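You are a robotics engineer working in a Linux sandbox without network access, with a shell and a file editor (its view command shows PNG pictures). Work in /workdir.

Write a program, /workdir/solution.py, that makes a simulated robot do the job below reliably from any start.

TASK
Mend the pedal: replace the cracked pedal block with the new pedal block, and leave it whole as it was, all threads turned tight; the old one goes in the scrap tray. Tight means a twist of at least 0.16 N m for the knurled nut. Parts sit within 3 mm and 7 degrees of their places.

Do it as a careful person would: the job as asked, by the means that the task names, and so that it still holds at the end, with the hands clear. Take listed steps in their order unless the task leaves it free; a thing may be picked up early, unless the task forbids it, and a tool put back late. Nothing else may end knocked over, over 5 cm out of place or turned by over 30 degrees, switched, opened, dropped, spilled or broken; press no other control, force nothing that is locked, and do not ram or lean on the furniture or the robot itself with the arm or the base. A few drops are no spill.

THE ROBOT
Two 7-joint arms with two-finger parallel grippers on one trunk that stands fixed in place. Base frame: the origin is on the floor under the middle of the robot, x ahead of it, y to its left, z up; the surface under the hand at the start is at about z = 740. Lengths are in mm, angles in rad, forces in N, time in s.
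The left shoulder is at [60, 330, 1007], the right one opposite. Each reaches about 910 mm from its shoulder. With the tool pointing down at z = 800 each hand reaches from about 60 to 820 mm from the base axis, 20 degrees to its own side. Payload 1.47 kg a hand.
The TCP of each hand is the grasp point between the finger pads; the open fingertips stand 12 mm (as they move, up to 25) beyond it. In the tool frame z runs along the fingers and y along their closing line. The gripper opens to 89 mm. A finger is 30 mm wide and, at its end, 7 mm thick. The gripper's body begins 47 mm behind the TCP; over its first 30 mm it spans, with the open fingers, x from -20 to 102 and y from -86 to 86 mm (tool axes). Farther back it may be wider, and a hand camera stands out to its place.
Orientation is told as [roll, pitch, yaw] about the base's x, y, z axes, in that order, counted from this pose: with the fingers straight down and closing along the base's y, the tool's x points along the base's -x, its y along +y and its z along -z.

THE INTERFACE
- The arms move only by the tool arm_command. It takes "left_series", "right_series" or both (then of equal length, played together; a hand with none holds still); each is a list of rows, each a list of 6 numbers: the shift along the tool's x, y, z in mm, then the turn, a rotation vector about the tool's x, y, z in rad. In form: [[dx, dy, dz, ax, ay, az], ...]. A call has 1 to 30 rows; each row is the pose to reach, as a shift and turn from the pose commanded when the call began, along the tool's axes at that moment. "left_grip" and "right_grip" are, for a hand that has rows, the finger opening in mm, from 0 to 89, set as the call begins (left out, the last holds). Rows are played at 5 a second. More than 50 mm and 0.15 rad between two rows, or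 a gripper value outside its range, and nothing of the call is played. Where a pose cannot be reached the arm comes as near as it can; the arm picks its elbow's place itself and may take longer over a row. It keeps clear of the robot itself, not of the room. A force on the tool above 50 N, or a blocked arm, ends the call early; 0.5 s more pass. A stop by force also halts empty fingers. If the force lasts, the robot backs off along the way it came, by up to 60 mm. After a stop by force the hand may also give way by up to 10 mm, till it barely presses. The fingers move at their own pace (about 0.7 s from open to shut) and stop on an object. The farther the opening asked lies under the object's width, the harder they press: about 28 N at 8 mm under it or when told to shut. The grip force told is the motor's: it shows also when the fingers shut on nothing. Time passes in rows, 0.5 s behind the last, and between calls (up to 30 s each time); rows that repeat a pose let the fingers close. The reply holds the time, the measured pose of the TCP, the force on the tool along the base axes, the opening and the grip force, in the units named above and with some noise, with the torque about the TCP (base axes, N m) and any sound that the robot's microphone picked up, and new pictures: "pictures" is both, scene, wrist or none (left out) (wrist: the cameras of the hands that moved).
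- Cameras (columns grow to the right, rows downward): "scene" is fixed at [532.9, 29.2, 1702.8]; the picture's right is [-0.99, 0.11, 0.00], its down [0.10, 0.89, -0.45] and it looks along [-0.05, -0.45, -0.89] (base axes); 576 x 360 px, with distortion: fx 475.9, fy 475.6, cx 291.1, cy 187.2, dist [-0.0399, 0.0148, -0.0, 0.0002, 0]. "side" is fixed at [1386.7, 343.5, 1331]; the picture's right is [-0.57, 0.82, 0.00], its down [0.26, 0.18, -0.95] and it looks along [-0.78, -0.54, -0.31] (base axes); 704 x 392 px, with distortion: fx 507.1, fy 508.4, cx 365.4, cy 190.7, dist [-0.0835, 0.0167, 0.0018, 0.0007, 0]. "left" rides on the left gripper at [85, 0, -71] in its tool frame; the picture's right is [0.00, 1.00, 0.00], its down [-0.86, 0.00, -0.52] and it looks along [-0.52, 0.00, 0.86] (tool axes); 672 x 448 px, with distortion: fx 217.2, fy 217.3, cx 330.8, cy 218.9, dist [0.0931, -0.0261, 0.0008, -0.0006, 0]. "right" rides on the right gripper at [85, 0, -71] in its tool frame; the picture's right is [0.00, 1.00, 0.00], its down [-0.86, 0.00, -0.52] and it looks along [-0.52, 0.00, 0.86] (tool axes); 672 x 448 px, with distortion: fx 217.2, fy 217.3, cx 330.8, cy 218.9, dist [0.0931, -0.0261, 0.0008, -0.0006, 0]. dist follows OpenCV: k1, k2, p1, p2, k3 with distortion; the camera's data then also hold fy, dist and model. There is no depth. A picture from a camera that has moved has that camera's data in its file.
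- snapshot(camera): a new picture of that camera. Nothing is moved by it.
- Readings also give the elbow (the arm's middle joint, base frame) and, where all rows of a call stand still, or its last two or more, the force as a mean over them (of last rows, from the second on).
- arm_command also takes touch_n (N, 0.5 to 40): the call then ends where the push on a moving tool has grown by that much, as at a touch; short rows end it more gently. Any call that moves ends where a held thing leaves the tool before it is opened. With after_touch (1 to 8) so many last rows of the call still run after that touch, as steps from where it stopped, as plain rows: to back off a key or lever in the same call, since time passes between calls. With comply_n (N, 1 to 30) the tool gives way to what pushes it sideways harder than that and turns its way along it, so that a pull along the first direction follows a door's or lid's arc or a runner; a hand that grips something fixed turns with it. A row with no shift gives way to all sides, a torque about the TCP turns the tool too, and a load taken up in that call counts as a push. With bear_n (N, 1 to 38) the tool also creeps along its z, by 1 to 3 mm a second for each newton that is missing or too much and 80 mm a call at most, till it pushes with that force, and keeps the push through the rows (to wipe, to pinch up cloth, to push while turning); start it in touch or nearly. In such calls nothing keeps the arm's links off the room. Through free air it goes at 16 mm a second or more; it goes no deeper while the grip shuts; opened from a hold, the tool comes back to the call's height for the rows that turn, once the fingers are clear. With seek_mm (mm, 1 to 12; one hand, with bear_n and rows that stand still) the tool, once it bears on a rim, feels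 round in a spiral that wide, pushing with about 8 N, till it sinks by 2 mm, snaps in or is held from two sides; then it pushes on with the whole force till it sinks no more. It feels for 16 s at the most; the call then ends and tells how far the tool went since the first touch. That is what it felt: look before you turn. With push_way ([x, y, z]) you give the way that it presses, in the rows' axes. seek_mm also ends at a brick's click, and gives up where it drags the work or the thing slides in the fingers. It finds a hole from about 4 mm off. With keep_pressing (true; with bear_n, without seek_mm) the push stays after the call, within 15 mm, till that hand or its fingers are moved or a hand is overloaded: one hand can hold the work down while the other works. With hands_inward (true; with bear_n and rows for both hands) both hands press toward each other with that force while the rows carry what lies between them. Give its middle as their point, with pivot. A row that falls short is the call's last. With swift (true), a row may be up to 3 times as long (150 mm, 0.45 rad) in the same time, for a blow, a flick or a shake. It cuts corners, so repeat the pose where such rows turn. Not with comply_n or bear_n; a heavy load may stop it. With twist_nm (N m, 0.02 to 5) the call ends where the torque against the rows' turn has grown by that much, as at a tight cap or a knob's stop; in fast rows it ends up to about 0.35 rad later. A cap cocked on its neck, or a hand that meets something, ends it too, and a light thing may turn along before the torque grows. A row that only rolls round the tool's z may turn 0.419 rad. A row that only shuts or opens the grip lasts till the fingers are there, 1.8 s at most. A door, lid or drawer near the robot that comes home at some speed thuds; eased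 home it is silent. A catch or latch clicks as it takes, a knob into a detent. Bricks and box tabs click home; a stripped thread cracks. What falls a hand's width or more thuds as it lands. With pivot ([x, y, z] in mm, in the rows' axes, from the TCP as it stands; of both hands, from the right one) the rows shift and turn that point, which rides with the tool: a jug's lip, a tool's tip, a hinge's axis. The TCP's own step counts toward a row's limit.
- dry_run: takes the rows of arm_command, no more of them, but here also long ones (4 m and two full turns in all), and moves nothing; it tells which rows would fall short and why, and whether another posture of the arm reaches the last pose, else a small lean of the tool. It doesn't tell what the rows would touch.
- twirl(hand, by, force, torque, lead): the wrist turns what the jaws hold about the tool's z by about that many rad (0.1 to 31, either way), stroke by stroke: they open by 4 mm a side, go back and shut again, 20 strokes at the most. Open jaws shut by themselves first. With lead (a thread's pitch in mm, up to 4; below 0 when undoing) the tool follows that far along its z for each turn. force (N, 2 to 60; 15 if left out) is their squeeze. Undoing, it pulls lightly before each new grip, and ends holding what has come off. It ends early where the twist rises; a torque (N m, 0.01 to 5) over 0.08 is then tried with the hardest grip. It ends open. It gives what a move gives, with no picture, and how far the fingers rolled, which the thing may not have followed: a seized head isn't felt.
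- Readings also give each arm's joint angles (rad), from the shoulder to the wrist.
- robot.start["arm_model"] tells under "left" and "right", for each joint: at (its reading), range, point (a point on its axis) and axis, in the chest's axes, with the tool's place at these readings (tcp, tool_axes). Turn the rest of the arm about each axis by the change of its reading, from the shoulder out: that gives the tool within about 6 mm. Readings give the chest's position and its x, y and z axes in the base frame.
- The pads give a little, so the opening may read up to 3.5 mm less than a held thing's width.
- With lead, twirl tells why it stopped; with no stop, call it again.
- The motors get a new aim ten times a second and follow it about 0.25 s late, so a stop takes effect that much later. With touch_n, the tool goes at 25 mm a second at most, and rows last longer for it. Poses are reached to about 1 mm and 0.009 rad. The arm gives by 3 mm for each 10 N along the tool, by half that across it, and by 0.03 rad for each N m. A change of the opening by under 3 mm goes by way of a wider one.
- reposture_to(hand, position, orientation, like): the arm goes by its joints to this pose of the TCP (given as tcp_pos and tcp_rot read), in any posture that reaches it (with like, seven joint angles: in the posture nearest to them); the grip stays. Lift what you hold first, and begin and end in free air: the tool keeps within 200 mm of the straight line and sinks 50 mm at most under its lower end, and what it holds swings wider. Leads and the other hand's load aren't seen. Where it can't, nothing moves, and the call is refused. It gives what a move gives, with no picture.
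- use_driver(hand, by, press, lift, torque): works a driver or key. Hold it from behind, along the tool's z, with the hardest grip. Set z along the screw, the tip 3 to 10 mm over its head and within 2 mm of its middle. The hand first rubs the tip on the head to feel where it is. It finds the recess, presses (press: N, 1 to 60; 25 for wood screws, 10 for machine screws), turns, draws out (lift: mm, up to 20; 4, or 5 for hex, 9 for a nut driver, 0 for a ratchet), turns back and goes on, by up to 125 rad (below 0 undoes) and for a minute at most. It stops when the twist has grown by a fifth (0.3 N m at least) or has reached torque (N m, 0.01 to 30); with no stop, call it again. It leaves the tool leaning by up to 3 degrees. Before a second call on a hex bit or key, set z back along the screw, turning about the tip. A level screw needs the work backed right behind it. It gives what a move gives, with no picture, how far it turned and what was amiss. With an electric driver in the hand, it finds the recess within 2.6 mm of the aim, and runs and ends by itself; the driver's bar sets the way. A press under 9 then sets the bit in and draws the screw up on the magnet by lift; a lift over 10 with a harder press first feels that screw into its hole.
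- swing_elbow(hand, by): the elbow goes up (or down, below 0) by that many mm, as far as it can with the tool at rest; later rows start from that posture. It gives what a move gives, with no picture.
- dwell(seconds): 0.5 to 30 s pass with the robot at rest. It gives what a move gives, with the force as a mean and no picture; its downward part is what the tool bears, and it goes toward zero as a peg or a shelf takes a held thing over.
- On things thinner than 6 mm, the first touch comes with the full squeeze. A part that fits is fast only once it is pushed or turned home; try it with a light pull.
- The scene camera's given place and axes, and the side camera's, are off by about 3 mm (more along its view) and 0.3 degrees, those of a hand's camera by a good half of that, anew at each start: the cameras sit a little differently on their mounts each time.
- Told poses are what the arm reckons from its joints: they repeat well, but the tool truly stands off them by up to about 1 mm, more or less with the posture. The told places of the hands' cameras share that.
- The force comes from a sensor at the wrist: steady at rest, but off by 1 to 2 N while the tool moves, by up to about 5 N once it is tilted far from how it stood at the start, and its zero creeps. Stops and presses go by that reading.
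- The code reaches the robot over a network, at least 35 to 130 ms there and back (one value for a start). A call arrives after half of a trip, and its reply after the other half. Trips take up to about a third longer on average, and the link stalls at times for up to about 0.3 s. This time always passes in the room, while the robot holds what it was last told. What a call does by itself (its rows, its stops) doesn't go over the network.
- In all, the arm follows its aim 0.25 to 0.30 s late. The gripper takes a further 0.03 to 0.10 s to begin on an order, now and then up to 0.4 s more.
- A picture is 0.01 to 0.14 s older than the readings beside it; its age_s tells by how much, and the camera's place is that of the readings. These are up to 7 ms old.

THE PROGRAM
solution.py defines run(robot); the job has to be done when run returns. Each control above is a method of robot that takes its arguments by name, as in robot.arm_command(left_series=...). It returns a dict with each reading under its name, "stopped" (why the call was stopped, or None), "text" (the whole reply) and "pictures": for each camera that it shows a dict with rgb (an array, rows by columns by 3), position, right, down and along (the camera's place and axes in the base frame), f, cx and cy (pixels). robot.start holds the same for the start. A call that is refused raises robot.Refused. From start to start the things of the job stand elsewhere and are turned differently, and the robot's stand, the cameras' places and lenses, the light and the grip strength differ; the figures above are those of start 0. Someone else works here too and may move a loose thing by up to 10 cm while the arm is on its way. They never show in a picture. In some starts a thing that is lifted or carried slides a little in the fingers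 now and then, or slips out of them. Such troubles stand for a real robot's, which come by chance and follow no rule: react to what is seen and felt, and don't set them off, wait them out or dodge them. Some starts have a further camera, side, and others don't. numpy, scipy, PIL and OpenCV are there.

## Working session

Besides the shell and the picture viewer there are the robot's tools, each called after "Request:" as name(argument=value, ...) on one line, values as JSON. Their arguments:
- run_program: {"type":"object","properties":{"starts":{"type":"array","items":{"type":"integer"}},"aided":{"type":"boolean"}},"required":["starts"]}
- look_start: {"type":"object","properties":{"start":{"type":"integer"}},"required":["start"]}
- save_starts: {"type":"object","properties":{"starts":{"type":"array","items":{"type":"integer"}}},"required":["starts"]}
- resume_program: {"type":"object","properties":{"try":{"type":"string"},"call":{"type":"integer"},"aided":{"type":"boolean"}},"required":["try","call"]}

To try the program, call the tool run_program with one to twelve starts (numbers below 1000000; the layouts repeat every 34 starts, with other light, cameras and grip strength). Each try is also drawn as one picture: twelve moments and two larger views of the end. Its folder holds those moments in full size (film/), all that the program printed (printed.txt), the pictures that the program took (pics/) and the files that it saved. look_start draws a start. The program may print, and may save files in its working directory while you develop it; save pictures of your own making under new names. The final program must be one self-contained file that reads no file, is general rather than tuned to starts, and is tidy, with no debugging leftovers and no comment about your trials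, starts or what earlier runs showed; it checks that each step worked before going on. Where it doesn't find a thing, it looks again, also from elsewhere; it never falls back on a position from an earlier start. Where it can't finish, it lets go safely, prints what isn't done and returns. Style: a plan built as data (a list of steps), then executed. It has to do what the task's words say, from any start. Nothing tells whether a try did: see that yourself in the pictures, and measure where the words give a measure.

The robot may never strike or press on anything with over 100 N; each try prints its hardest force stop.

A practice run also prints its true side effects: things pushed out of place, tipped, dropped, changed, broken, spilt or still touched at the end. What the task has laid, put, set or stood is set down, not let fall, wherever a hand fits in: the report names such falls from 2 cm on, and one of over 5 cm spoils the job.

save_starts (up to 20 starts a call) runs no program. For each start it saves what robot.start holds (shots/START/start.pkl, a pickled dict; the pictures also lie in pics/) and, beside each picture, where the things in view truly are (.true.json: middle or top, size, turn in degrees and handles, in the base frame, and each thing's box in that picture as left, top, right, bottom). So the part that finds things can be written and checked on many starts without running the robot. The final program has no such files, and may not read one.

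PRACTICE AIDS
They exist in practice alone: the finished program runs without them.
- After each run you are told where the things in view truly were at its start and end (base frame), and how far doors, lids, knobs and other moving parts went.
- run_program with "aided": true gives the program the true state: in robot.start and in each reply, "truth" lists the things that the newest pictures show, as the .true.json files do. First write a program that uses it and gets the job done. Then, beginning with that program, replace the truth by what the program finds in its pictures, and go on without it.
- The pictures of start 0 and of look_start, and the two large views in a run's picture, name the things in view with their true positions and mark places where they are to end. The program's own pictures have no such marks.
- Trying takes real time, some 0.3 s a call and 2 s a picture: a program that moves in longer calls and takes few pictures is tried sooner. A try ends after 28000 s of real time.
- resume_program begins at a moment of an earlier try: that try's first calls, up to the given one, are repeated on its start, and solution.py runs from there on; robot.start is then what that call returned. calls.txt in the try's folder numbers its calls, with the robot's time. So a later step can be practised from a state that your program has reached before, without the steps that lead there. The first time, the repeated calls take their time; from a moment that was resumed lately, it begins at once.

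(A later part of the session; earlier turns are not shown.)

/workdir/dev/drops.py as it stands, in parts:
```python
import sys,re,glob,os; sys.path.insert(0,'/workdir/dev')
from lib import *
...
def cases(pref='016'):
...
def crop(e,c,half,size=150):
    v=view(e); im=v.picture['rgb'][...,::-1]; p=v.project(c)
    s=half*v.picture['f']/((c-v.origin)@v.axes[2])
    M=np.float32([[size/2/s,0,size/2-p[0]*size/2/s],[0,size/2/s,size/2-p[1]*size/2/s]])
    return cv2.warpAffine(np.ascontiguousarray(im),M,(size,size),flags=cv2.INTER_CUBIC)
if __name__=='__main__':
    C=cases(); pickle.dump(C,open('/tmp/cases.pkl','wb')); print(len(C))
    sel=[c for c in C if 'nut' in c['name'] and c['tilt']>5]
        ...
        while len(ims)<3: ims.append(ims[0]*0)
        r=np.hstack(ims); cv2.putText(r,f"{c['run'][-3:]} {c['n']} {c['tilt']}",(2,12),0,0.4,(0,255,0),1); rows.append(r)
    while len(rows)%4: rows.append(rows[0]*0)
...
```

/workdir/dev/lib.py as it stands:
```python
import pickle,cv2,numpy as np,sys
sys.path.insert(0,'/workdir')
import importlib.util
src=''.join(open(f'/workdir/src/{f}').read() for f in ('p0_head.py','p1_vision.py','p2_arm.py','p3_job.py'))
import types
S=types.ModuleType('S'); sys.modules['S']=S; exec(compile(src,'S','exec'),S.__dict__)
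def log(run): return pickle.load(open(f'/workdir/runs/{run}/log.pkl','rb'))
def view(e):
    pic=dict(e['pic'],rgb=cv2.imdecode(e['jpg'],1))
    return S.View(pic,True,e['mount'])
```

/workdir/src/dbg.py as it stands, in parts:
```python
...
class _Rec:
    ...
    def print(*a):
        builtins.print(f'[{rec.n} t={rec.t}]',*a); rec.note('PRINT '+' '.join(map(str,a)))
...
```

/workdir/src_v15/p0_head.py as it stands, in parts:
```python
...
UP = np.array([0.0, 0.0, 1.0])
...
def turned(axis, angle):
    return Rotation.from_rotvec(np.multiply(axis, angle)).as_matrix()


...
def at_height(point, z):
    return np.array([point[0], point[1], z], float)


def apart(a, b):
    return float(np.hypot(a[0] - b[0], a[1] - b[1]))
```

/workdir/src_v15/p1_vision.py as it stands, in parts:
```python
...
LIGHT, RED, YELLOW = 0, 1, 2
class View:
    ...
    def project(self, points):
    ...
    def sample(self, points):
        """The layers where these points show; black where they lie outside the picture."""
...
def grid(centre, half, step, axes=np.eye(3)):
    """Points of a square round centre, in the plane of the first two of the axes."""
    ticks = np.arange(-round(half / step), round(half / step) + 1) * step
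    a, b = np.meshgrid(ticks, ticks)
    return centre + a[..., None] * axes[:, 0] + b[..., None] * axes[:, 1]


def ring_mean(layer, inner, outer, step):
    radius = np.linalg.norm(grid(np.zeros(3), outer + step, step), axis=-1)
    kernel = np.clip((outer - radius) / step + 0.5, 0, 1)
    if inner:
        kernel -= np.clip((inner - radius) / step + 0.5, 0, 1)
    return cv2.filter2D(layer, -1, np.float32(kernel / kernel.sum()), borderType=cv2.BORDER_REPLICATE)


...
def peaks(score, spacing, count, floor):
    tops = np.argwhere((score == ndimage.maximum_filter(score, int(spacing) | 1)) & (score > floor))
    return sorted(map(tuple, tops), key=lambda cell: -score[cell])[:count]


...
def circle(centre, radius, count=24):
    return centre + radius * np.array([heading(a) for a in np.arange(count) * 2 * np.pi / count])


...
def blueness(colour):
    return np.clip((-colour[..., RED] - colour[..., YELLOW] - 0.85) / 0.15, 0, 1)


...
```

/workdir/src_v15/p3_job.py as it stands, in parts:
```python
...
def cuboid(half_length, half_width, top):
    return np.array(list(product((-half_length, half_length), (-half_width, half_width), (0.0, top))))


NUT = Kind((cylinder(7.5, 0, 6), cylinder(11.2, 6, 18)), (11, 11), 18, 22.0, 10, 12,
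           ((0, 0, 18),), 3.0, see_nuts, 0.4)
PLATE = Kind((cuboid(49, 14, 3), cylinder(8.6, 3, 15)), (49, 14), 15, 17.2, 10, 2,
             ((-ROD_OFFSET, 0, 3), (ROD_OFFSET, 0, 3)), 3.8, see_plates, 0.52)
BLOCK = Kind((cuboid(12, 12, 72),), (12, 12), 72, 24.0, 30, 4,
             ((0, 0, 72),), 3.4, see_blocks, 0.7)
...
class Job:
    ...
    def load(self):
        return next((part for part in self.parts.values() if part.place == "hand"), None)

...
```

```bash
cd /workdir && cat > dev/fit.py <<'E'
import sys,time; sys.path.insert(0,'/workdir/dev')
from drops import *
from S import *
X,Y=np.eye(3)[:2]
def ramp(value, zero, span): return np.clip((value-zero)/span,-1,1)
def brassy(colour):
    light,red,yellow=np.moveaxis(colour,-1,0)
    glare=(light>0.3)&(red<-0.15)
    return ramp(yellow-1.5*red,0.17,0.1)*np.clip(light+2.2,0,1)*~glare
def creamy(colour):
    light,red,yellow=np.moveaxis(colour,-1,0)
    return np.minimum.reduce([ramp(-red-0.5*yellow,0.15,0.08),ramp(red,-0.36,0.08),ramp(light,-1.0,0.3),ramp(-yellow,0.06,0.06)])
def steely(colour):
    light,red,yellow=np.moveaxis(colour,-1,0)
    return np.minimum.reduce([ramp(-red-yellow,0.27,0.12),ramp(red,-0.38,0.08),ramp(light,-1.3,0.3)])
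def dingy(colour):
    light=colour[...,LIGHT]
    around=(cv2.medianBlur(np.uint8(np.clip(light*50+150,0,255)),81)-150.0)/50
    brown=ramp(colour[...,RED],-0.14,0.05)
    return np.minimum(np.maximum(ramp(around-light,0.12,0.2), np.where(ndimage.uniform_filter(blueness(colour),61)>0.35,1,-1)),brown)

class Silhouettes:
    def __init__(self, views, tint, screens):
        self.views=[]
        for view in views:
            evidence=np.float32(tint(view.layers))
            for corners in screens:
                pixels=view.project(corners)
                if pixels.min()>-100:
                    cv2.fillConvexPoly(evidence,cv2.convexHull(np.int32(pixels)),0)
            self.views.append((view,evidence))
    def blobs(self, points, step, radius):
        score=0
        for view,evidence in self.views:
            pixels=np.float32(view.project(points))
            plan=cv2.remap(evidence,pixels[...,0],pixels[...,1],cv2.INTER_LINEAR)
            score=score+ring_mean(plan,0,radius,step)-0.7*ring_mean(plan,radius+6,radius+20,step)
        return score/len(self.views)
    def match(self, pieces):
        total=0
        for view,evidence in self.views:
            outlines=[view.project(piece) for piece in pieces]
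            low=np.floor(np.vstack(outlines).min(0))-5
            size=np.int32(np.vstack(outlines).max(0)-low)+6
            if low.min()<-90 or size.max()>300: continue
            inside=np.zeros(size[::-1],np.uint8)
            for outline in outlines:
                cv2.fillConvexPoly(inside,cv2.convexHull(np.int32((outline-low)*16)),255,cv2.LINE_AA,4)
            inside=cv2.erode(inside,np.ones((1,1)))
            rim=cv2.dilate(inside,np.ones((3,3)),iterations=3)-inside
            seen=cv2.warpAffine(evidence,np.float32([[1,0,-low[0]],[0,1,-low[1]]]),tuple(size))
            total+=np.average(seen,weights=inside)-np.average(seen,weights=rim)
        return total/len(self.views)
    def darkness(self, centre, axes, radius):
        total=0
        for view,_ in self.views:
            sight=view.origin-centre
            if sight@axes[:,2]>0.3*np.linalg.norm(sight):
                ring=circle(np.zeros(3),1,8)@axes.T
                core,rim=view.sample(centre+np.array([0.5*radius*ring,(radius+2.5)*ring]))[...,LIGHT]
                total+=np.clip(np.median(rim)-core.mean(),0,0.8)
        return total/len(self.views)

LIES={'nut':[np.eye(3),turned(Y,-np.pi/2),turned(Y,np.pi)],'plate':[np.eye(3),turned(X,2.11),turned(Y,np.pi)],'block':[np.eye(3),turned(Y,-np.pi/2)]}
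def fit(sil,kind,lies,spots,support,keep=6):
    middle=kind.height/2*UP
    pieces=[p-middle for p in kind.pieces]; allp=np.vstack(pieces)
    size=np.linalg.norm(allp,axis=1).max()
    def pose(x,lie):
        axes=turned(UP,x[3]/size)@turned([x[4],x[5],0],1/size)@lie
        centre=at_height(x,support(x)+abs(x[2])-(allp@axes[2]).min())
        return centre,axes
    def score(x,lie):
        centre,axes=pose(x,lie)
        rise=centre[2]-support(x)+(allp@lie[2]).min()
        s=sil.match([centre+p@axes.T for p in pieces])-0.04*np.sqrt(abs(rise))
        if kind is NUT:
            for side in (1,-1):
                s+=0.4*sil.darkness(centre+side*axes@middle,axes*[1,1,side],kind.hole_radius)
        return s
    def climb(x,lie):
        best=score(x,lie)
        for step in (6,3,1.5,0.7):
            for _ in range(8):
                before=best
                for move in np.vstack([np.eye(6),-np.eye(6)])*step:
                    s=score(x+move,lie)
                    if s>best: best,x=s,x+move
                if best==before: break
        return best,*pose(x,lie)
    results=[]
    for lie in lies:
        starts=[np.array([*spot[:2],0,a*size,0,0]) for spot in spots for a in np.arange(12)*np.pi/6]
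        starts.sort(key=lambda x:-score(x,lie))
        results.append(max((climb(x,lie) for x in starts[:keep]),key=lambda r:r[0]))
    return results
def box(centre,turn,half,top):
    return at_height(centre,740)+cuboid(*half,top-740)@turned(UP,turn).T
if __name__=='__main__':
    C=pickle.load(open('/tmp/cases.pkl','rb')); rows=[]
    np.set_printoptions(precision=1,suppress=True,linewidth=200)
    for c in C:
        if sys.argv[1] not in c['name'] or len(c['far'])<3: continue
        kind,lies,tint={'nut':(NUT,LIES['nut'],brassy),'plate':(PLATE,LIES['plate'],steely),'new':(BLOCK,LIES['block'],creamy),'cracked':(BLOCK,LIES['block'],dingy)}[sys.argv[1]]
        e=c['far'][0]; pc,pa=e['centre'],e['angle']
        screens=[box(pc,pa,(47,17),883),box(pc,pa,(30,34),792)]
        for k,(place,foot,axes) in e['parts'].items():
            if k!=c['name'] and place in('table','tray'):
                kd=NUT if 'nut' in k else PLATE if 'plate' in k else BLOCK
                screens.append(box(foot,np.arctan2(axes[1,0],axes[0,0]),kd.half,740+kd.height))
        def support(x):
            l=np.abs((at_height(x,0)-pc)@turned(UP,pa))
            return pc[2]+12*(l[0]<66 and l[1]<46)
        t0=time.time()
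        sil=Silhouettes([view(e) for e in c['far']],tint,screens)
        pts=grid(at_height(c['drop'],pc[2]+14),300,3); sc=sil.blobs(pts,3,9)
        spots=[pts[k] for k in peaks(sc,9,6,0.1)]
        if not spots: print(c['run'],c['n'],'no spots'); continue
        r=fit(sil,kind,lies,spots,support,3); s,cen,ax=max(r,key=lambda r:r[0])
        t1=time.time()
        out=f"{c['run'][-3:]} {c['n']} tilt {c['tilt']} z {c['centre'][2]} | far s={s:.2f} err={cen-c['centre']} {t1-t0:.1f}s"
        if c['near']:
            sil=Silhouettes([view(e) for e in c['near']],tint,screens)
            r=fit(sil,kind,lies,[cen if apart(cen,c['centre'])<25 else c['centre']],support,3); s,cen,ax=max(r,key=lambda r:r[0])
            out+=f" | near {[round(float(x[0]),2) for x in r]} err={cen-c['centre']} tilt={np.degrees(np.arccos(ax[2,2].clip(-1,1))):.0f} {time.time()-t1:.1f}s"
            ims=[]
            for v,ev in sil.views:
                im=np.ascontiguousarray(v.picture['rgb'][...,::-1]); p=v.project(c['centre']); hs=(25 if kind is NUT else 70)*v.picture['f']/((c['centre']-v.origin)@v.axes[2]); k=116/2/hs
                M=np.float32([[k,0,58-p[0]*k],[0,k,58-p[1]*k]])
                a=cv2.warpAffine(im,M,(116,116),flags=cv2.INTER_CUBIC); b=cv2.cvtColor(cv2.warpAffine(np.uint8(ev*127+127),M,(116,116)),8)
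                for pc_ in kind.pieces:
                    q=v.project(cen+(pc_-kind.height/2*UP)@ax.T)*k+M[:,2]
                    cv2.polylines(b,[cv2.convexHull(np.int32(q*16))],True,(0,0,255),1,cv2.LINE_AA,4)
                ims+=[a,b]
            while len(ims)<6: ims.append(ims[0]*0)
            row=np.hstack(ims); cv2.putText(row,f"{c['run'][-3:]} {c['n']} {c['tilt']}",(2,12),0,0.4,(0,255,0),1); rows.append(row)
        print(out,flush=True)
    rows=rows[:16] if kind is not NUT else rows[::2][:16]
    while len(rows)%2: rows.append(rows[0]*0)
    cv2.imwrite(f'/tmp/v_{sys.argv[1]}.png',np.vstack([np.hstack(rows[k:k+2]) for k in range(0,len(rows),2)]))
E
export OMP_NUM_THREADS=1; (python dev/fit.py nut > /tmp/nut.txt 2>&1 &) ; python dev/fit.py new; python dev/fit.py plate; python dev/fit.py cracked; sleep 20; cat /tmp/nut.txt
```

```text
117 259 tilt 117 z 766.0 | far s=0.82 err=[ 37.   77.  -13.6] 0.4s | near [0.67, 0.99] err=[0.  0.8 0.9] tilt=65 0.3s
118 255 tilt 87 z 754.0 | far s=1.18 err=[-49.5 -66.2  -1.3] 0.4s | near [0.38, 1.31] err=[ 0.  -0.7 -1.3] tilt=90 0.3s
119 218 tilt 90 z 752.0 | far s=1.61 err=[ 1.2  0.8 -0.5] 0.4s | near [0.57, 1.59] err=[-0.3  0.8 -0.5] tilt=90 0.4s
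124 392 tilt 89 z 757.0 | far s=0.91 err=[-1.5  0.5 -4.4] 0.4s | near [0.56, 1.08] err=[-1.5  1.2 -0.2] tilt=90 0.3s
126 174 tilt 90 z 752.0 | far s=1.45 err=[-0.7  1.5  4.1] 0.4s | near [0.58, 1.6] err=[0.1 0.  0.3] tilt=90 0.3s
127 312 tilt 90 z 761.0 | far s=0.85 err=[   3.4 -292.1   -8. ] 0.4s | near [0.73, 1.31] err=[ 0.7  1.5 -0.3] tilt=90 0.4s
129 288 tilt 91 z 762.0 | far s=1.10 err=[-13.3 -41.3  -6.9] 0.4s | near [0.51, 0.92] err=[ -3.  -12.8  -9.3] tilt=90 0.4s
130 218 tilt 90 z 752.0 | far s=0.84 err=[-106.8 -158.     3.2] 0.4s | near [0.87, 1.46] err=[-0.7  0.   2.7] tilt=90 0.4s
131 217 tilt 61 z 767.0 | far s=0.81 err=[-5.  -9.  12.4] 0.4s | near [1.36, 1.29] err=[0.2 1.5 3. ] tilt=59 0.6s
118 174 tilt 0 z 748.0 | far s=1.51 err=[-0.5  0.7  0.2] 0.7s | near [1.82, 0.98, 0.96] err=[0.2 0.7 0.3] tilt=0 0.8s
119 148 tilt 180 z 748.0 | far s=1.17 err=[-2.8  4.3  2.7] 0.9s | near [1.37, 1.55, 1.49] err=[-0.6 -0.2  0.6] tilt=169 0.9s
120 110 tilt 0 z 748.0 | far s=0.83 err=[11.  36.2 -0.4] 0.9s | near [1.43, 1.11, 0.97] err=[ 0.   0.  -0.4] tilt=0 0.7s
122 242 tilt 0 z 748.0 | far s=1.27 err=[ 1.4  0.4 -0.4] 1.0s | near [1.68, 0.98, 1.05] err=[-0.1  0.4 -0.4] tilt=0 0.8s
122 279 tilt 121 z 749.0 | far s=1.21 err=[ 0.9 -1.4  2.4] 0.8s | near [0.84, 1.37, 0.92] err=[ 0.1 -0.7  2.3] tilt=120 0.8s
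124 249 tilt 0 z 748.0 | far s=1.32 err=[0.1 0.7 0.1] 1.0s | near [1.79, 1.07, 1.01] err=[-0.7  0.7  0.1] tilt=0 0.7s
124 287 tilt 0 z 748.0 | far s=1.72 err=[-0.7  0.7  0.1] 1.1s | near [1.83, 1.14, 1.2] err=[-0.7  0.7  0.1] tilt=0 0.6s
124 323 tilt 0 z 748.0 | far s=1.66 err=[-1.   1.   0.1] 1.1s | near [1.79, 1.17, 1.21] err=[-1.   1.   0.5] tilt=2 0.7s
127 230 tilt 0 z 748.0 | far s=1.32 err=[2.  1.2 4.2] 0.9s | near [1.81, 1.05, 1.06] err=[0.5 0.4 0.6] tilt=0 0.8s
128 173 tilt 121 z 749.0 | far s=0.92 err=[63.4 78.6  7.9] 0.9s | near [0.84, 1.23, 0.79] err=[0.  0.7 2. ] tilt=121 0.7s
131 111 tilt 0 z 748.0 | far s=1.43 err=[ 6.4  8.6 -0.7] 1.0s | near [1.41, 1.0, 1.07] err=[ 7.1  8.6 -0.7] tilt=0 0.8s
117 222 tilt 90 z 752.0 | far s=0.72 err=[ 62.7 -70.7   6.3] 0.4s | near [0.53, 0.49] err=[ 6.7 -7.5 26.9] tilt=30 0.4s
118 218 tilt 90 z 756.0 | far s=0.54 err=[-59.2   9.7  -3.3] 0.4s | near [0.47, 0.84] err=[ 0.8  0.7 -0.3] tilt=90 0.5s
119 181 tilt 90 z 752.0 | far s=0.96 err=[ -23.9 -106.5    3.9] 0.4s | near [0.27, 0.27] err=[-0.8  6.  26.8] tilt=19 0.4s
120 143 tilt 90 z 752.0 | far s=0.91 err=[-47.5 -97.    4.3] 0.4s | near [0.21, 0.27] err=[ 2.2 -4.5  0.1] tilt=90 0.4s
122 312 tilt 90 z 752.0 | far s=0.54 err=[ -83.8 -186.     0.1] 0.3s | near [0.23, 0.46] err=[10.5 -8.2  0.1] tilt=90 0.4s
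124 356 tilt 60 z 775.0 | far s=0.67 err=[-56.9 -52.1 -22.4] 0.4s | near [0.38, 0.55] err=[  6.7  12.  -22.4] tilt=90 0.4s
127 275 tilt 90 z 756.0 | far s=0.78 err=[18.1  9.1 -3. ] 0.3s | near [0.37, 1.02] err=[ 2.5  1.  -3. ] tilt=90 0.3s
128 206 tilt 65 z 770.0 | far s=0.41 err=[ 195.5 -255.5    5.8] 0.3s | near [0.29, 0.58] err=[ -2.3  -2.2 -18.2] tilt=90 0.3s
131 180 tilt 64 z 771.0 | far s=0.58 err=[ -46.5 -100.   -19.2] 0.4s | near [0.32, 0.56] err=[ 12.    6.7 -19.2] tilt=90 0.4s
117 53 tilt 0 z 749.0 | far s=1.85 err=[-0.2  0.7  0.4] 1.3s | near [2.0, 1.58, 1.76] err=[0.5 0.  0.4] tilt=0 0.8s
117 91 tilt 0 z 749.0 | far s=1.78 err=[0.3 0.  0.9] 1.0s | near [1.67, 1.27, 1.47] err=[-0.4  0.7  0.4] tilt=0 0.8s
117 126 tilt 90 z 751.0 | far s=1.35 err=[ 0.8 -0.8  0.6] 0.9s | near [1.45, 1.62, 1.38] err=[ 0.8 -0.8  0.6] tilt=90 0.8s
117 177 tilt 90 z 751.0 | far s=1.12 err=[-1.  -2.   0.6] 0.9s | near [1.08, 1.15, 1.03] err=[-1.  -2.   0.6] tilt=84 0.8s
118 55 tilt 0 z 749.0 | far s=2.08 err=[0.  0.  0.7] 0.9s | near [2.0, 1.55, 1.81] err=[ 0.  -0.8  0.7] tilt=0 1.0s
118 93 tilt 0 z 749.0 | far s=1.90 err=[ 0.  -0.3  0.7] 1.3s | near [1.65, 1.26, 1.53] err=[ 0.  -0.3  0.7] tilt=0 0.7s
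118 141 tilt 90 z 751.0 | far s=1.65 err=[-0.8  0.2  0.9] 1.1s | near [1.5, 1.59, 1.4] err=[ 0.  -0.6  0.9] tilt=90 0.8s
119 55 tilt 0 z 749.0 | far s=1.55 err=[ 0.8  0.3 -0.5] 1.0s | near [2.06, 1.66, 1.82] err=[ 0.8  0.3 -0.5] tilt=0 0.8s
122 55 tilt 180 z 749.0 | far s=1.58 err=[0.2 0.5 0.1] 1.0s | near [1.58, 1.29, 1.73] err=[-1.3 -0.2  2.3] tilt=180 0.7s
122 94 tilt 0 z 749.0 | far s=1.86 err=[-0.5  0.   0.1] 1.4s | near [1.74, 1.35, 1.52] err=[-0.5  0.   0.1] tilt=0 0.8s
122 133 tilt 0 z 749.0 | far s=2.00 err=[ 0.  -0.2  0.2] 1.2s | near [1.36, 1.09, 1.18] err=[-0.7 -0.9  0.1] tilt=0 0.7s
122 185 tilt 0 z 749.0 | far s=2.06 err=[ 0.  -0.7  0.1] 0.8s | near [1.7, 1.64, 1.49] err=[ 0.  -0.7  0.1] tilt=0 0.9s
124 53 tilt 0 z 749.0 | far s=1.94 err=[-1.   0.9  0.7] 1.2s | near [1.85, 1.47, 1.64] err=[-1.   0.9  0.6] tilt=0 0.8s
124 90 tilt 90 z 751.0 | far s=1.65 err=[-2.   2.   0.8] 0.9s | near [1.63, 1.62, 1.55] err=[-1.2  0.5 -1.4] tilt=0 0.8s
124 140 tilt 0 z 749.0 | far s=1.98 err=[-1.3 -0.3  1.4] 1.0s | near [2.07, 1.66, 1.81] err=[-0.6  0.4  0.6] tilt=0 0.8s
124 178 tilt 0 z 749.0 | far s=1.95 err=[-1. -1.  2.] 1.0s | near [2.03, 1.66, 1.8] err=[-1.  -0.3  1.6] tilt=9 0.7s
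124 215 tilt 180 z 749.0 | far s=1.75 err=[-0.4  0.5  3.1] 1.1s | near [1.69, 1.39, 1.99] err=[-0.4  0.5  1.3] tilt=176 0.7s
126 55 tilt 180 z 761.0 | far s=1.11 err=[-0.3  1.2  0.3] 1.0s | near [0.84, 0.58, 0.86] err=[-0.3  1.2  0.3] tilt=180 0.6s
126 101 tilt 90 z 751.0 | far s=1.70 err=[-1.   0.2  0.5] 0.9s | near [1.58, 1.68, 1.45] err=[-1.  -0.5  0.7] tilt=84 0.6s
127 60 tilt 180 z 749.0 | far s=1.96 err=[0.2 1.  1. ] 0.9s | near [1.58, 1.4, 2.06] err=[0.2 0.2 1. ] tilt=180 0.7s
127 107 tilt 180 z 749.0 | far s=1.92 err=[0.3 0.8 1. ] 0.8s | near [1.66, 1.44, 2.0] err=[0.3 0.1 1.5] tilt=177 0.8s
127 196 tilt 90 z 751.0 | far s=1.27 err=[1.2 0.  1.2] 0.9s | near [1.56, 1.81, 1.53] err=[1.2 0.  1.2] tilt=90 0.8s
128 55 tilt 90 z 751.0 | far s=1.55 err=[ 0.3 -0.3  0. ] 1.0s | near [1.57, 1.82, 1.47] err=[-1.2 -1.   0.1] tilt=93 0.9s
128 107 tilt 180 z 749.0 | far s=1.96 err=[-0.3  0.3 -0.2] 0.9s | near [1.63, 1.33, 1.75] err=[-0.3  0.3  0.9] tilt=174 0.8s
129 56 tilt 180 z 749.0 | far s=1.80 err=[-1.   0.   0.7] 1.1s | near [1.68, 1.45, 1.97] err=[-0.3  0.   2.2] tilt=180 0.9s
129 94 tilt 180 z 749.0 | far s=2.01 err=[0.7 0.7 0.7] 0.7s | near [1.8, 1.58, 2.02] err=[0.7 0.7 2.2] tilt=180 0.8s
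129 133 tilt 0 z 749.0 | far s=1.85 err=[1.2 0.  0.7] 1.2s | near [2.1, 1.66, 1.93] err=[0.4 0.  0.7] tilt=0 0.9s
129 186 tilt 180 z 749.0 | far s=1.68 err=[0.  0.  0.7] 1.0s | near [1.85, 1.62, 2.02] err=[0.  0.  1.8] tilt=174 0.8s
130 55 tilt 0 z 749.0 | far s=1.25 err=[-1.  -0.1  1.3] 1.1s | near [2.0, 1.59, 1.88] err=[-0.3 -0.1  1.2] tilt=0 0.7s
```

View /tmp/v_nut.png

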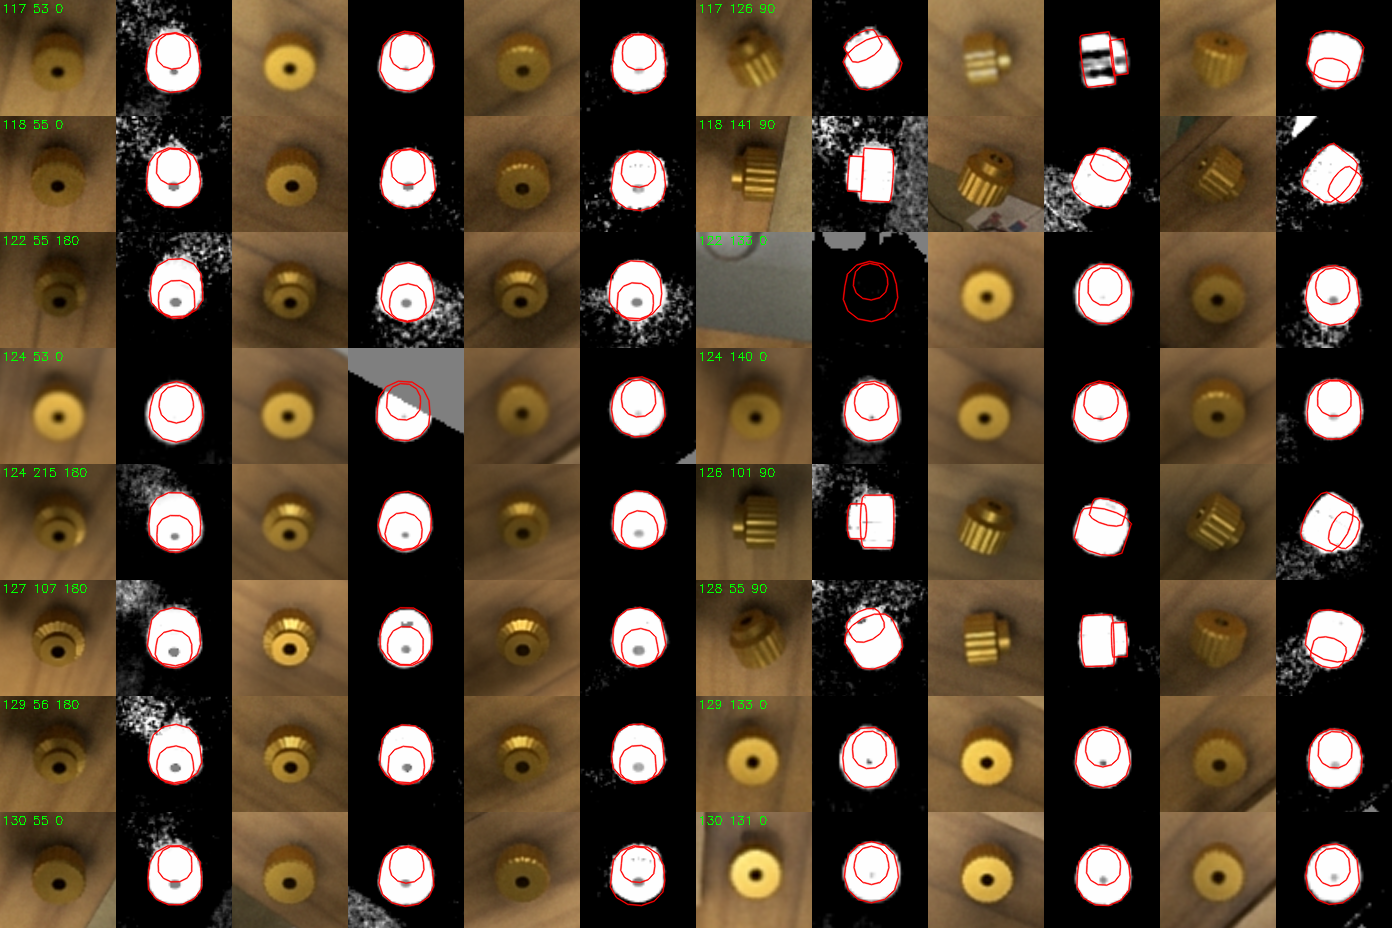

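View /tmp/v_cracked.png

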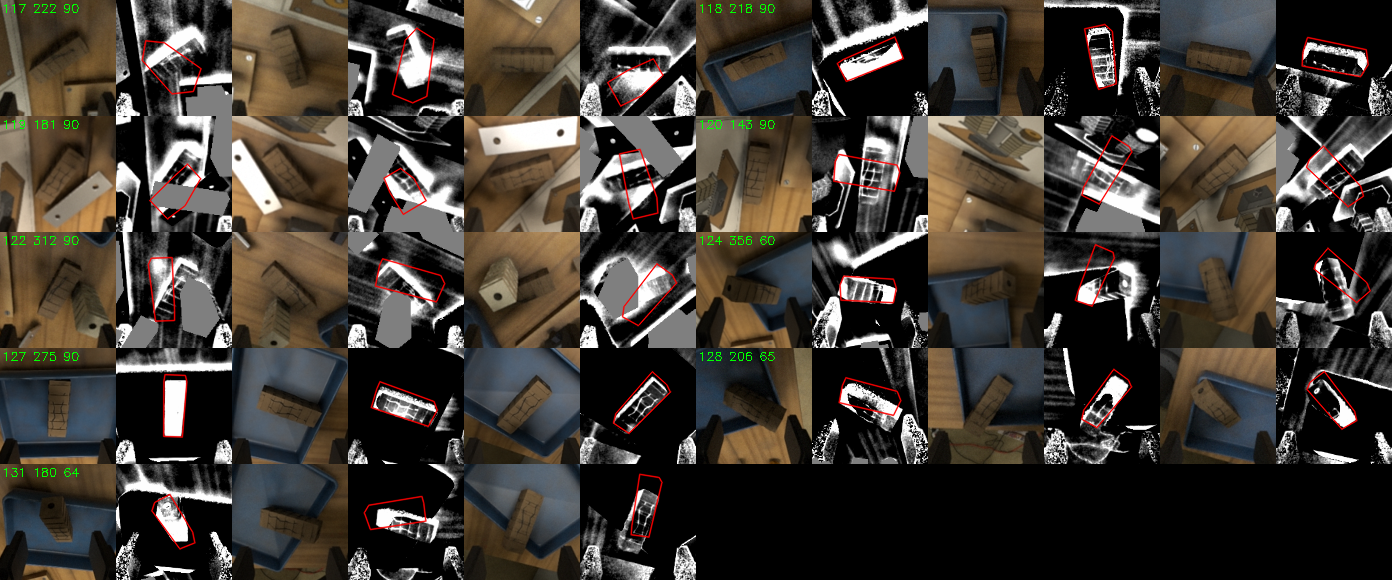

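View /tmp/v_new.png

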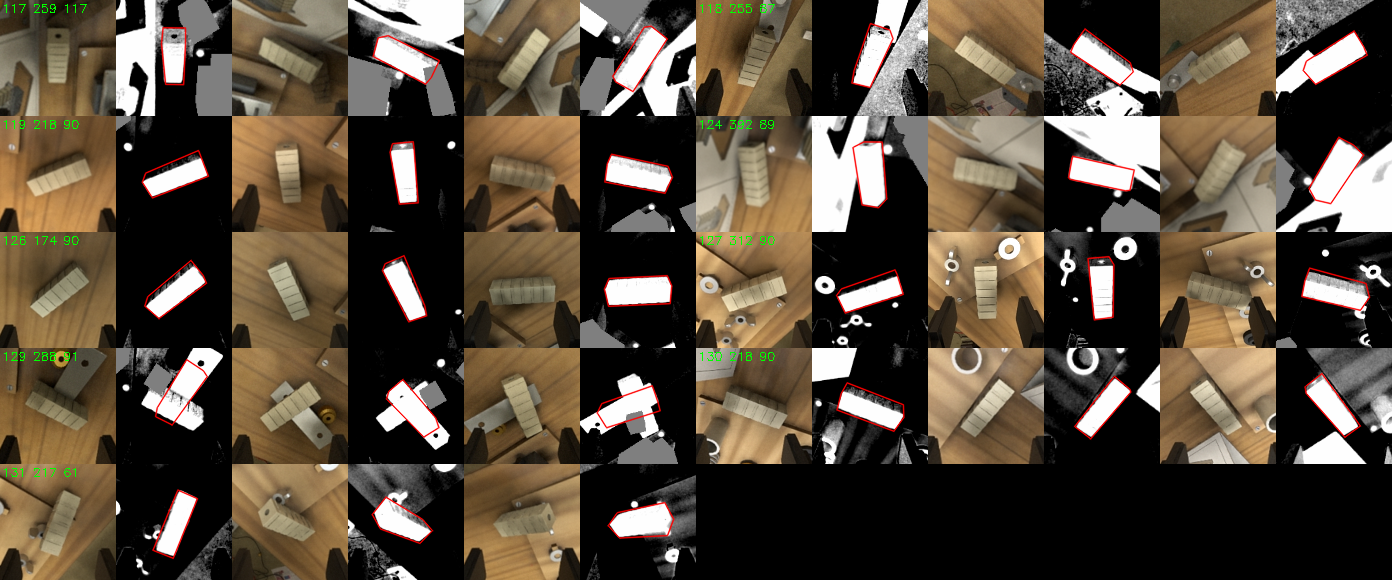

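```bash
cd /workdir && cat > /tmp/a.py <<'E'
import sys; sys.path.insert(0,'/workdir/dev')
from drops import *
from S import *
C=pickle.load(open('/tmp/cases.pkl','rb'))
def cropl(e,c,half,size,fn):
    v=view(e); im=np.uint8(np.clip(fn(v.layers),0,1)*255); p=v.project(c)
    s=half*v.picture['f']/((c-v.origin)@v.axes[2])
    M=np.float32([[size/2/s,0,size/2-p[0]*size/2/s],[0,size/2/s,size/2-p[1]*size/2/s]])
    return cv2.cvtColor(cv2.warpAffine(im,M,(size,size),flags=cv2.INTER_CUBIC),8)
def tex(l):
    L=cv2.GaussianBlur(np.ascontiguousarray(l[...,0]),(0,0),0.6)
    gx,gy=cv2.Sobel(L,-1,1,0)/8,cv2.Sobel(L,-1,0,1)/8
    a,b,c=(cv2.GaussianBlur(x,(0,0),2.5) for x in (gx*gx,gy*gy,gx*gy))
    lo=(a+b)/2-np.sqrt(((a-b)/2)**2+c*c)
    return np.sqrt(np.maximum(lo,0))*25
def chroma(l):
    return 0.5-4*cv2.GaussianBlur(np.ascontiguousarray(l[...,1]),(0,0),1.2)
rows=[]
for c in C:
    if c['name']!='cracked block': continue
    ims=[]
    for e in c['far'][:2]+c['near'][:2]:
        ims+=[crop(e,c['centre'],90,116),cropl(e,c['centre'],90,116,tex),cropl(e,c['centre'],90,116,chroma)]
    rows.append(np.hstack(ims))
cv2.imwrite('/tmp/v.png',np.vstack(rows))
E
python /tmp/a.py
```

```text
(no output)
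```

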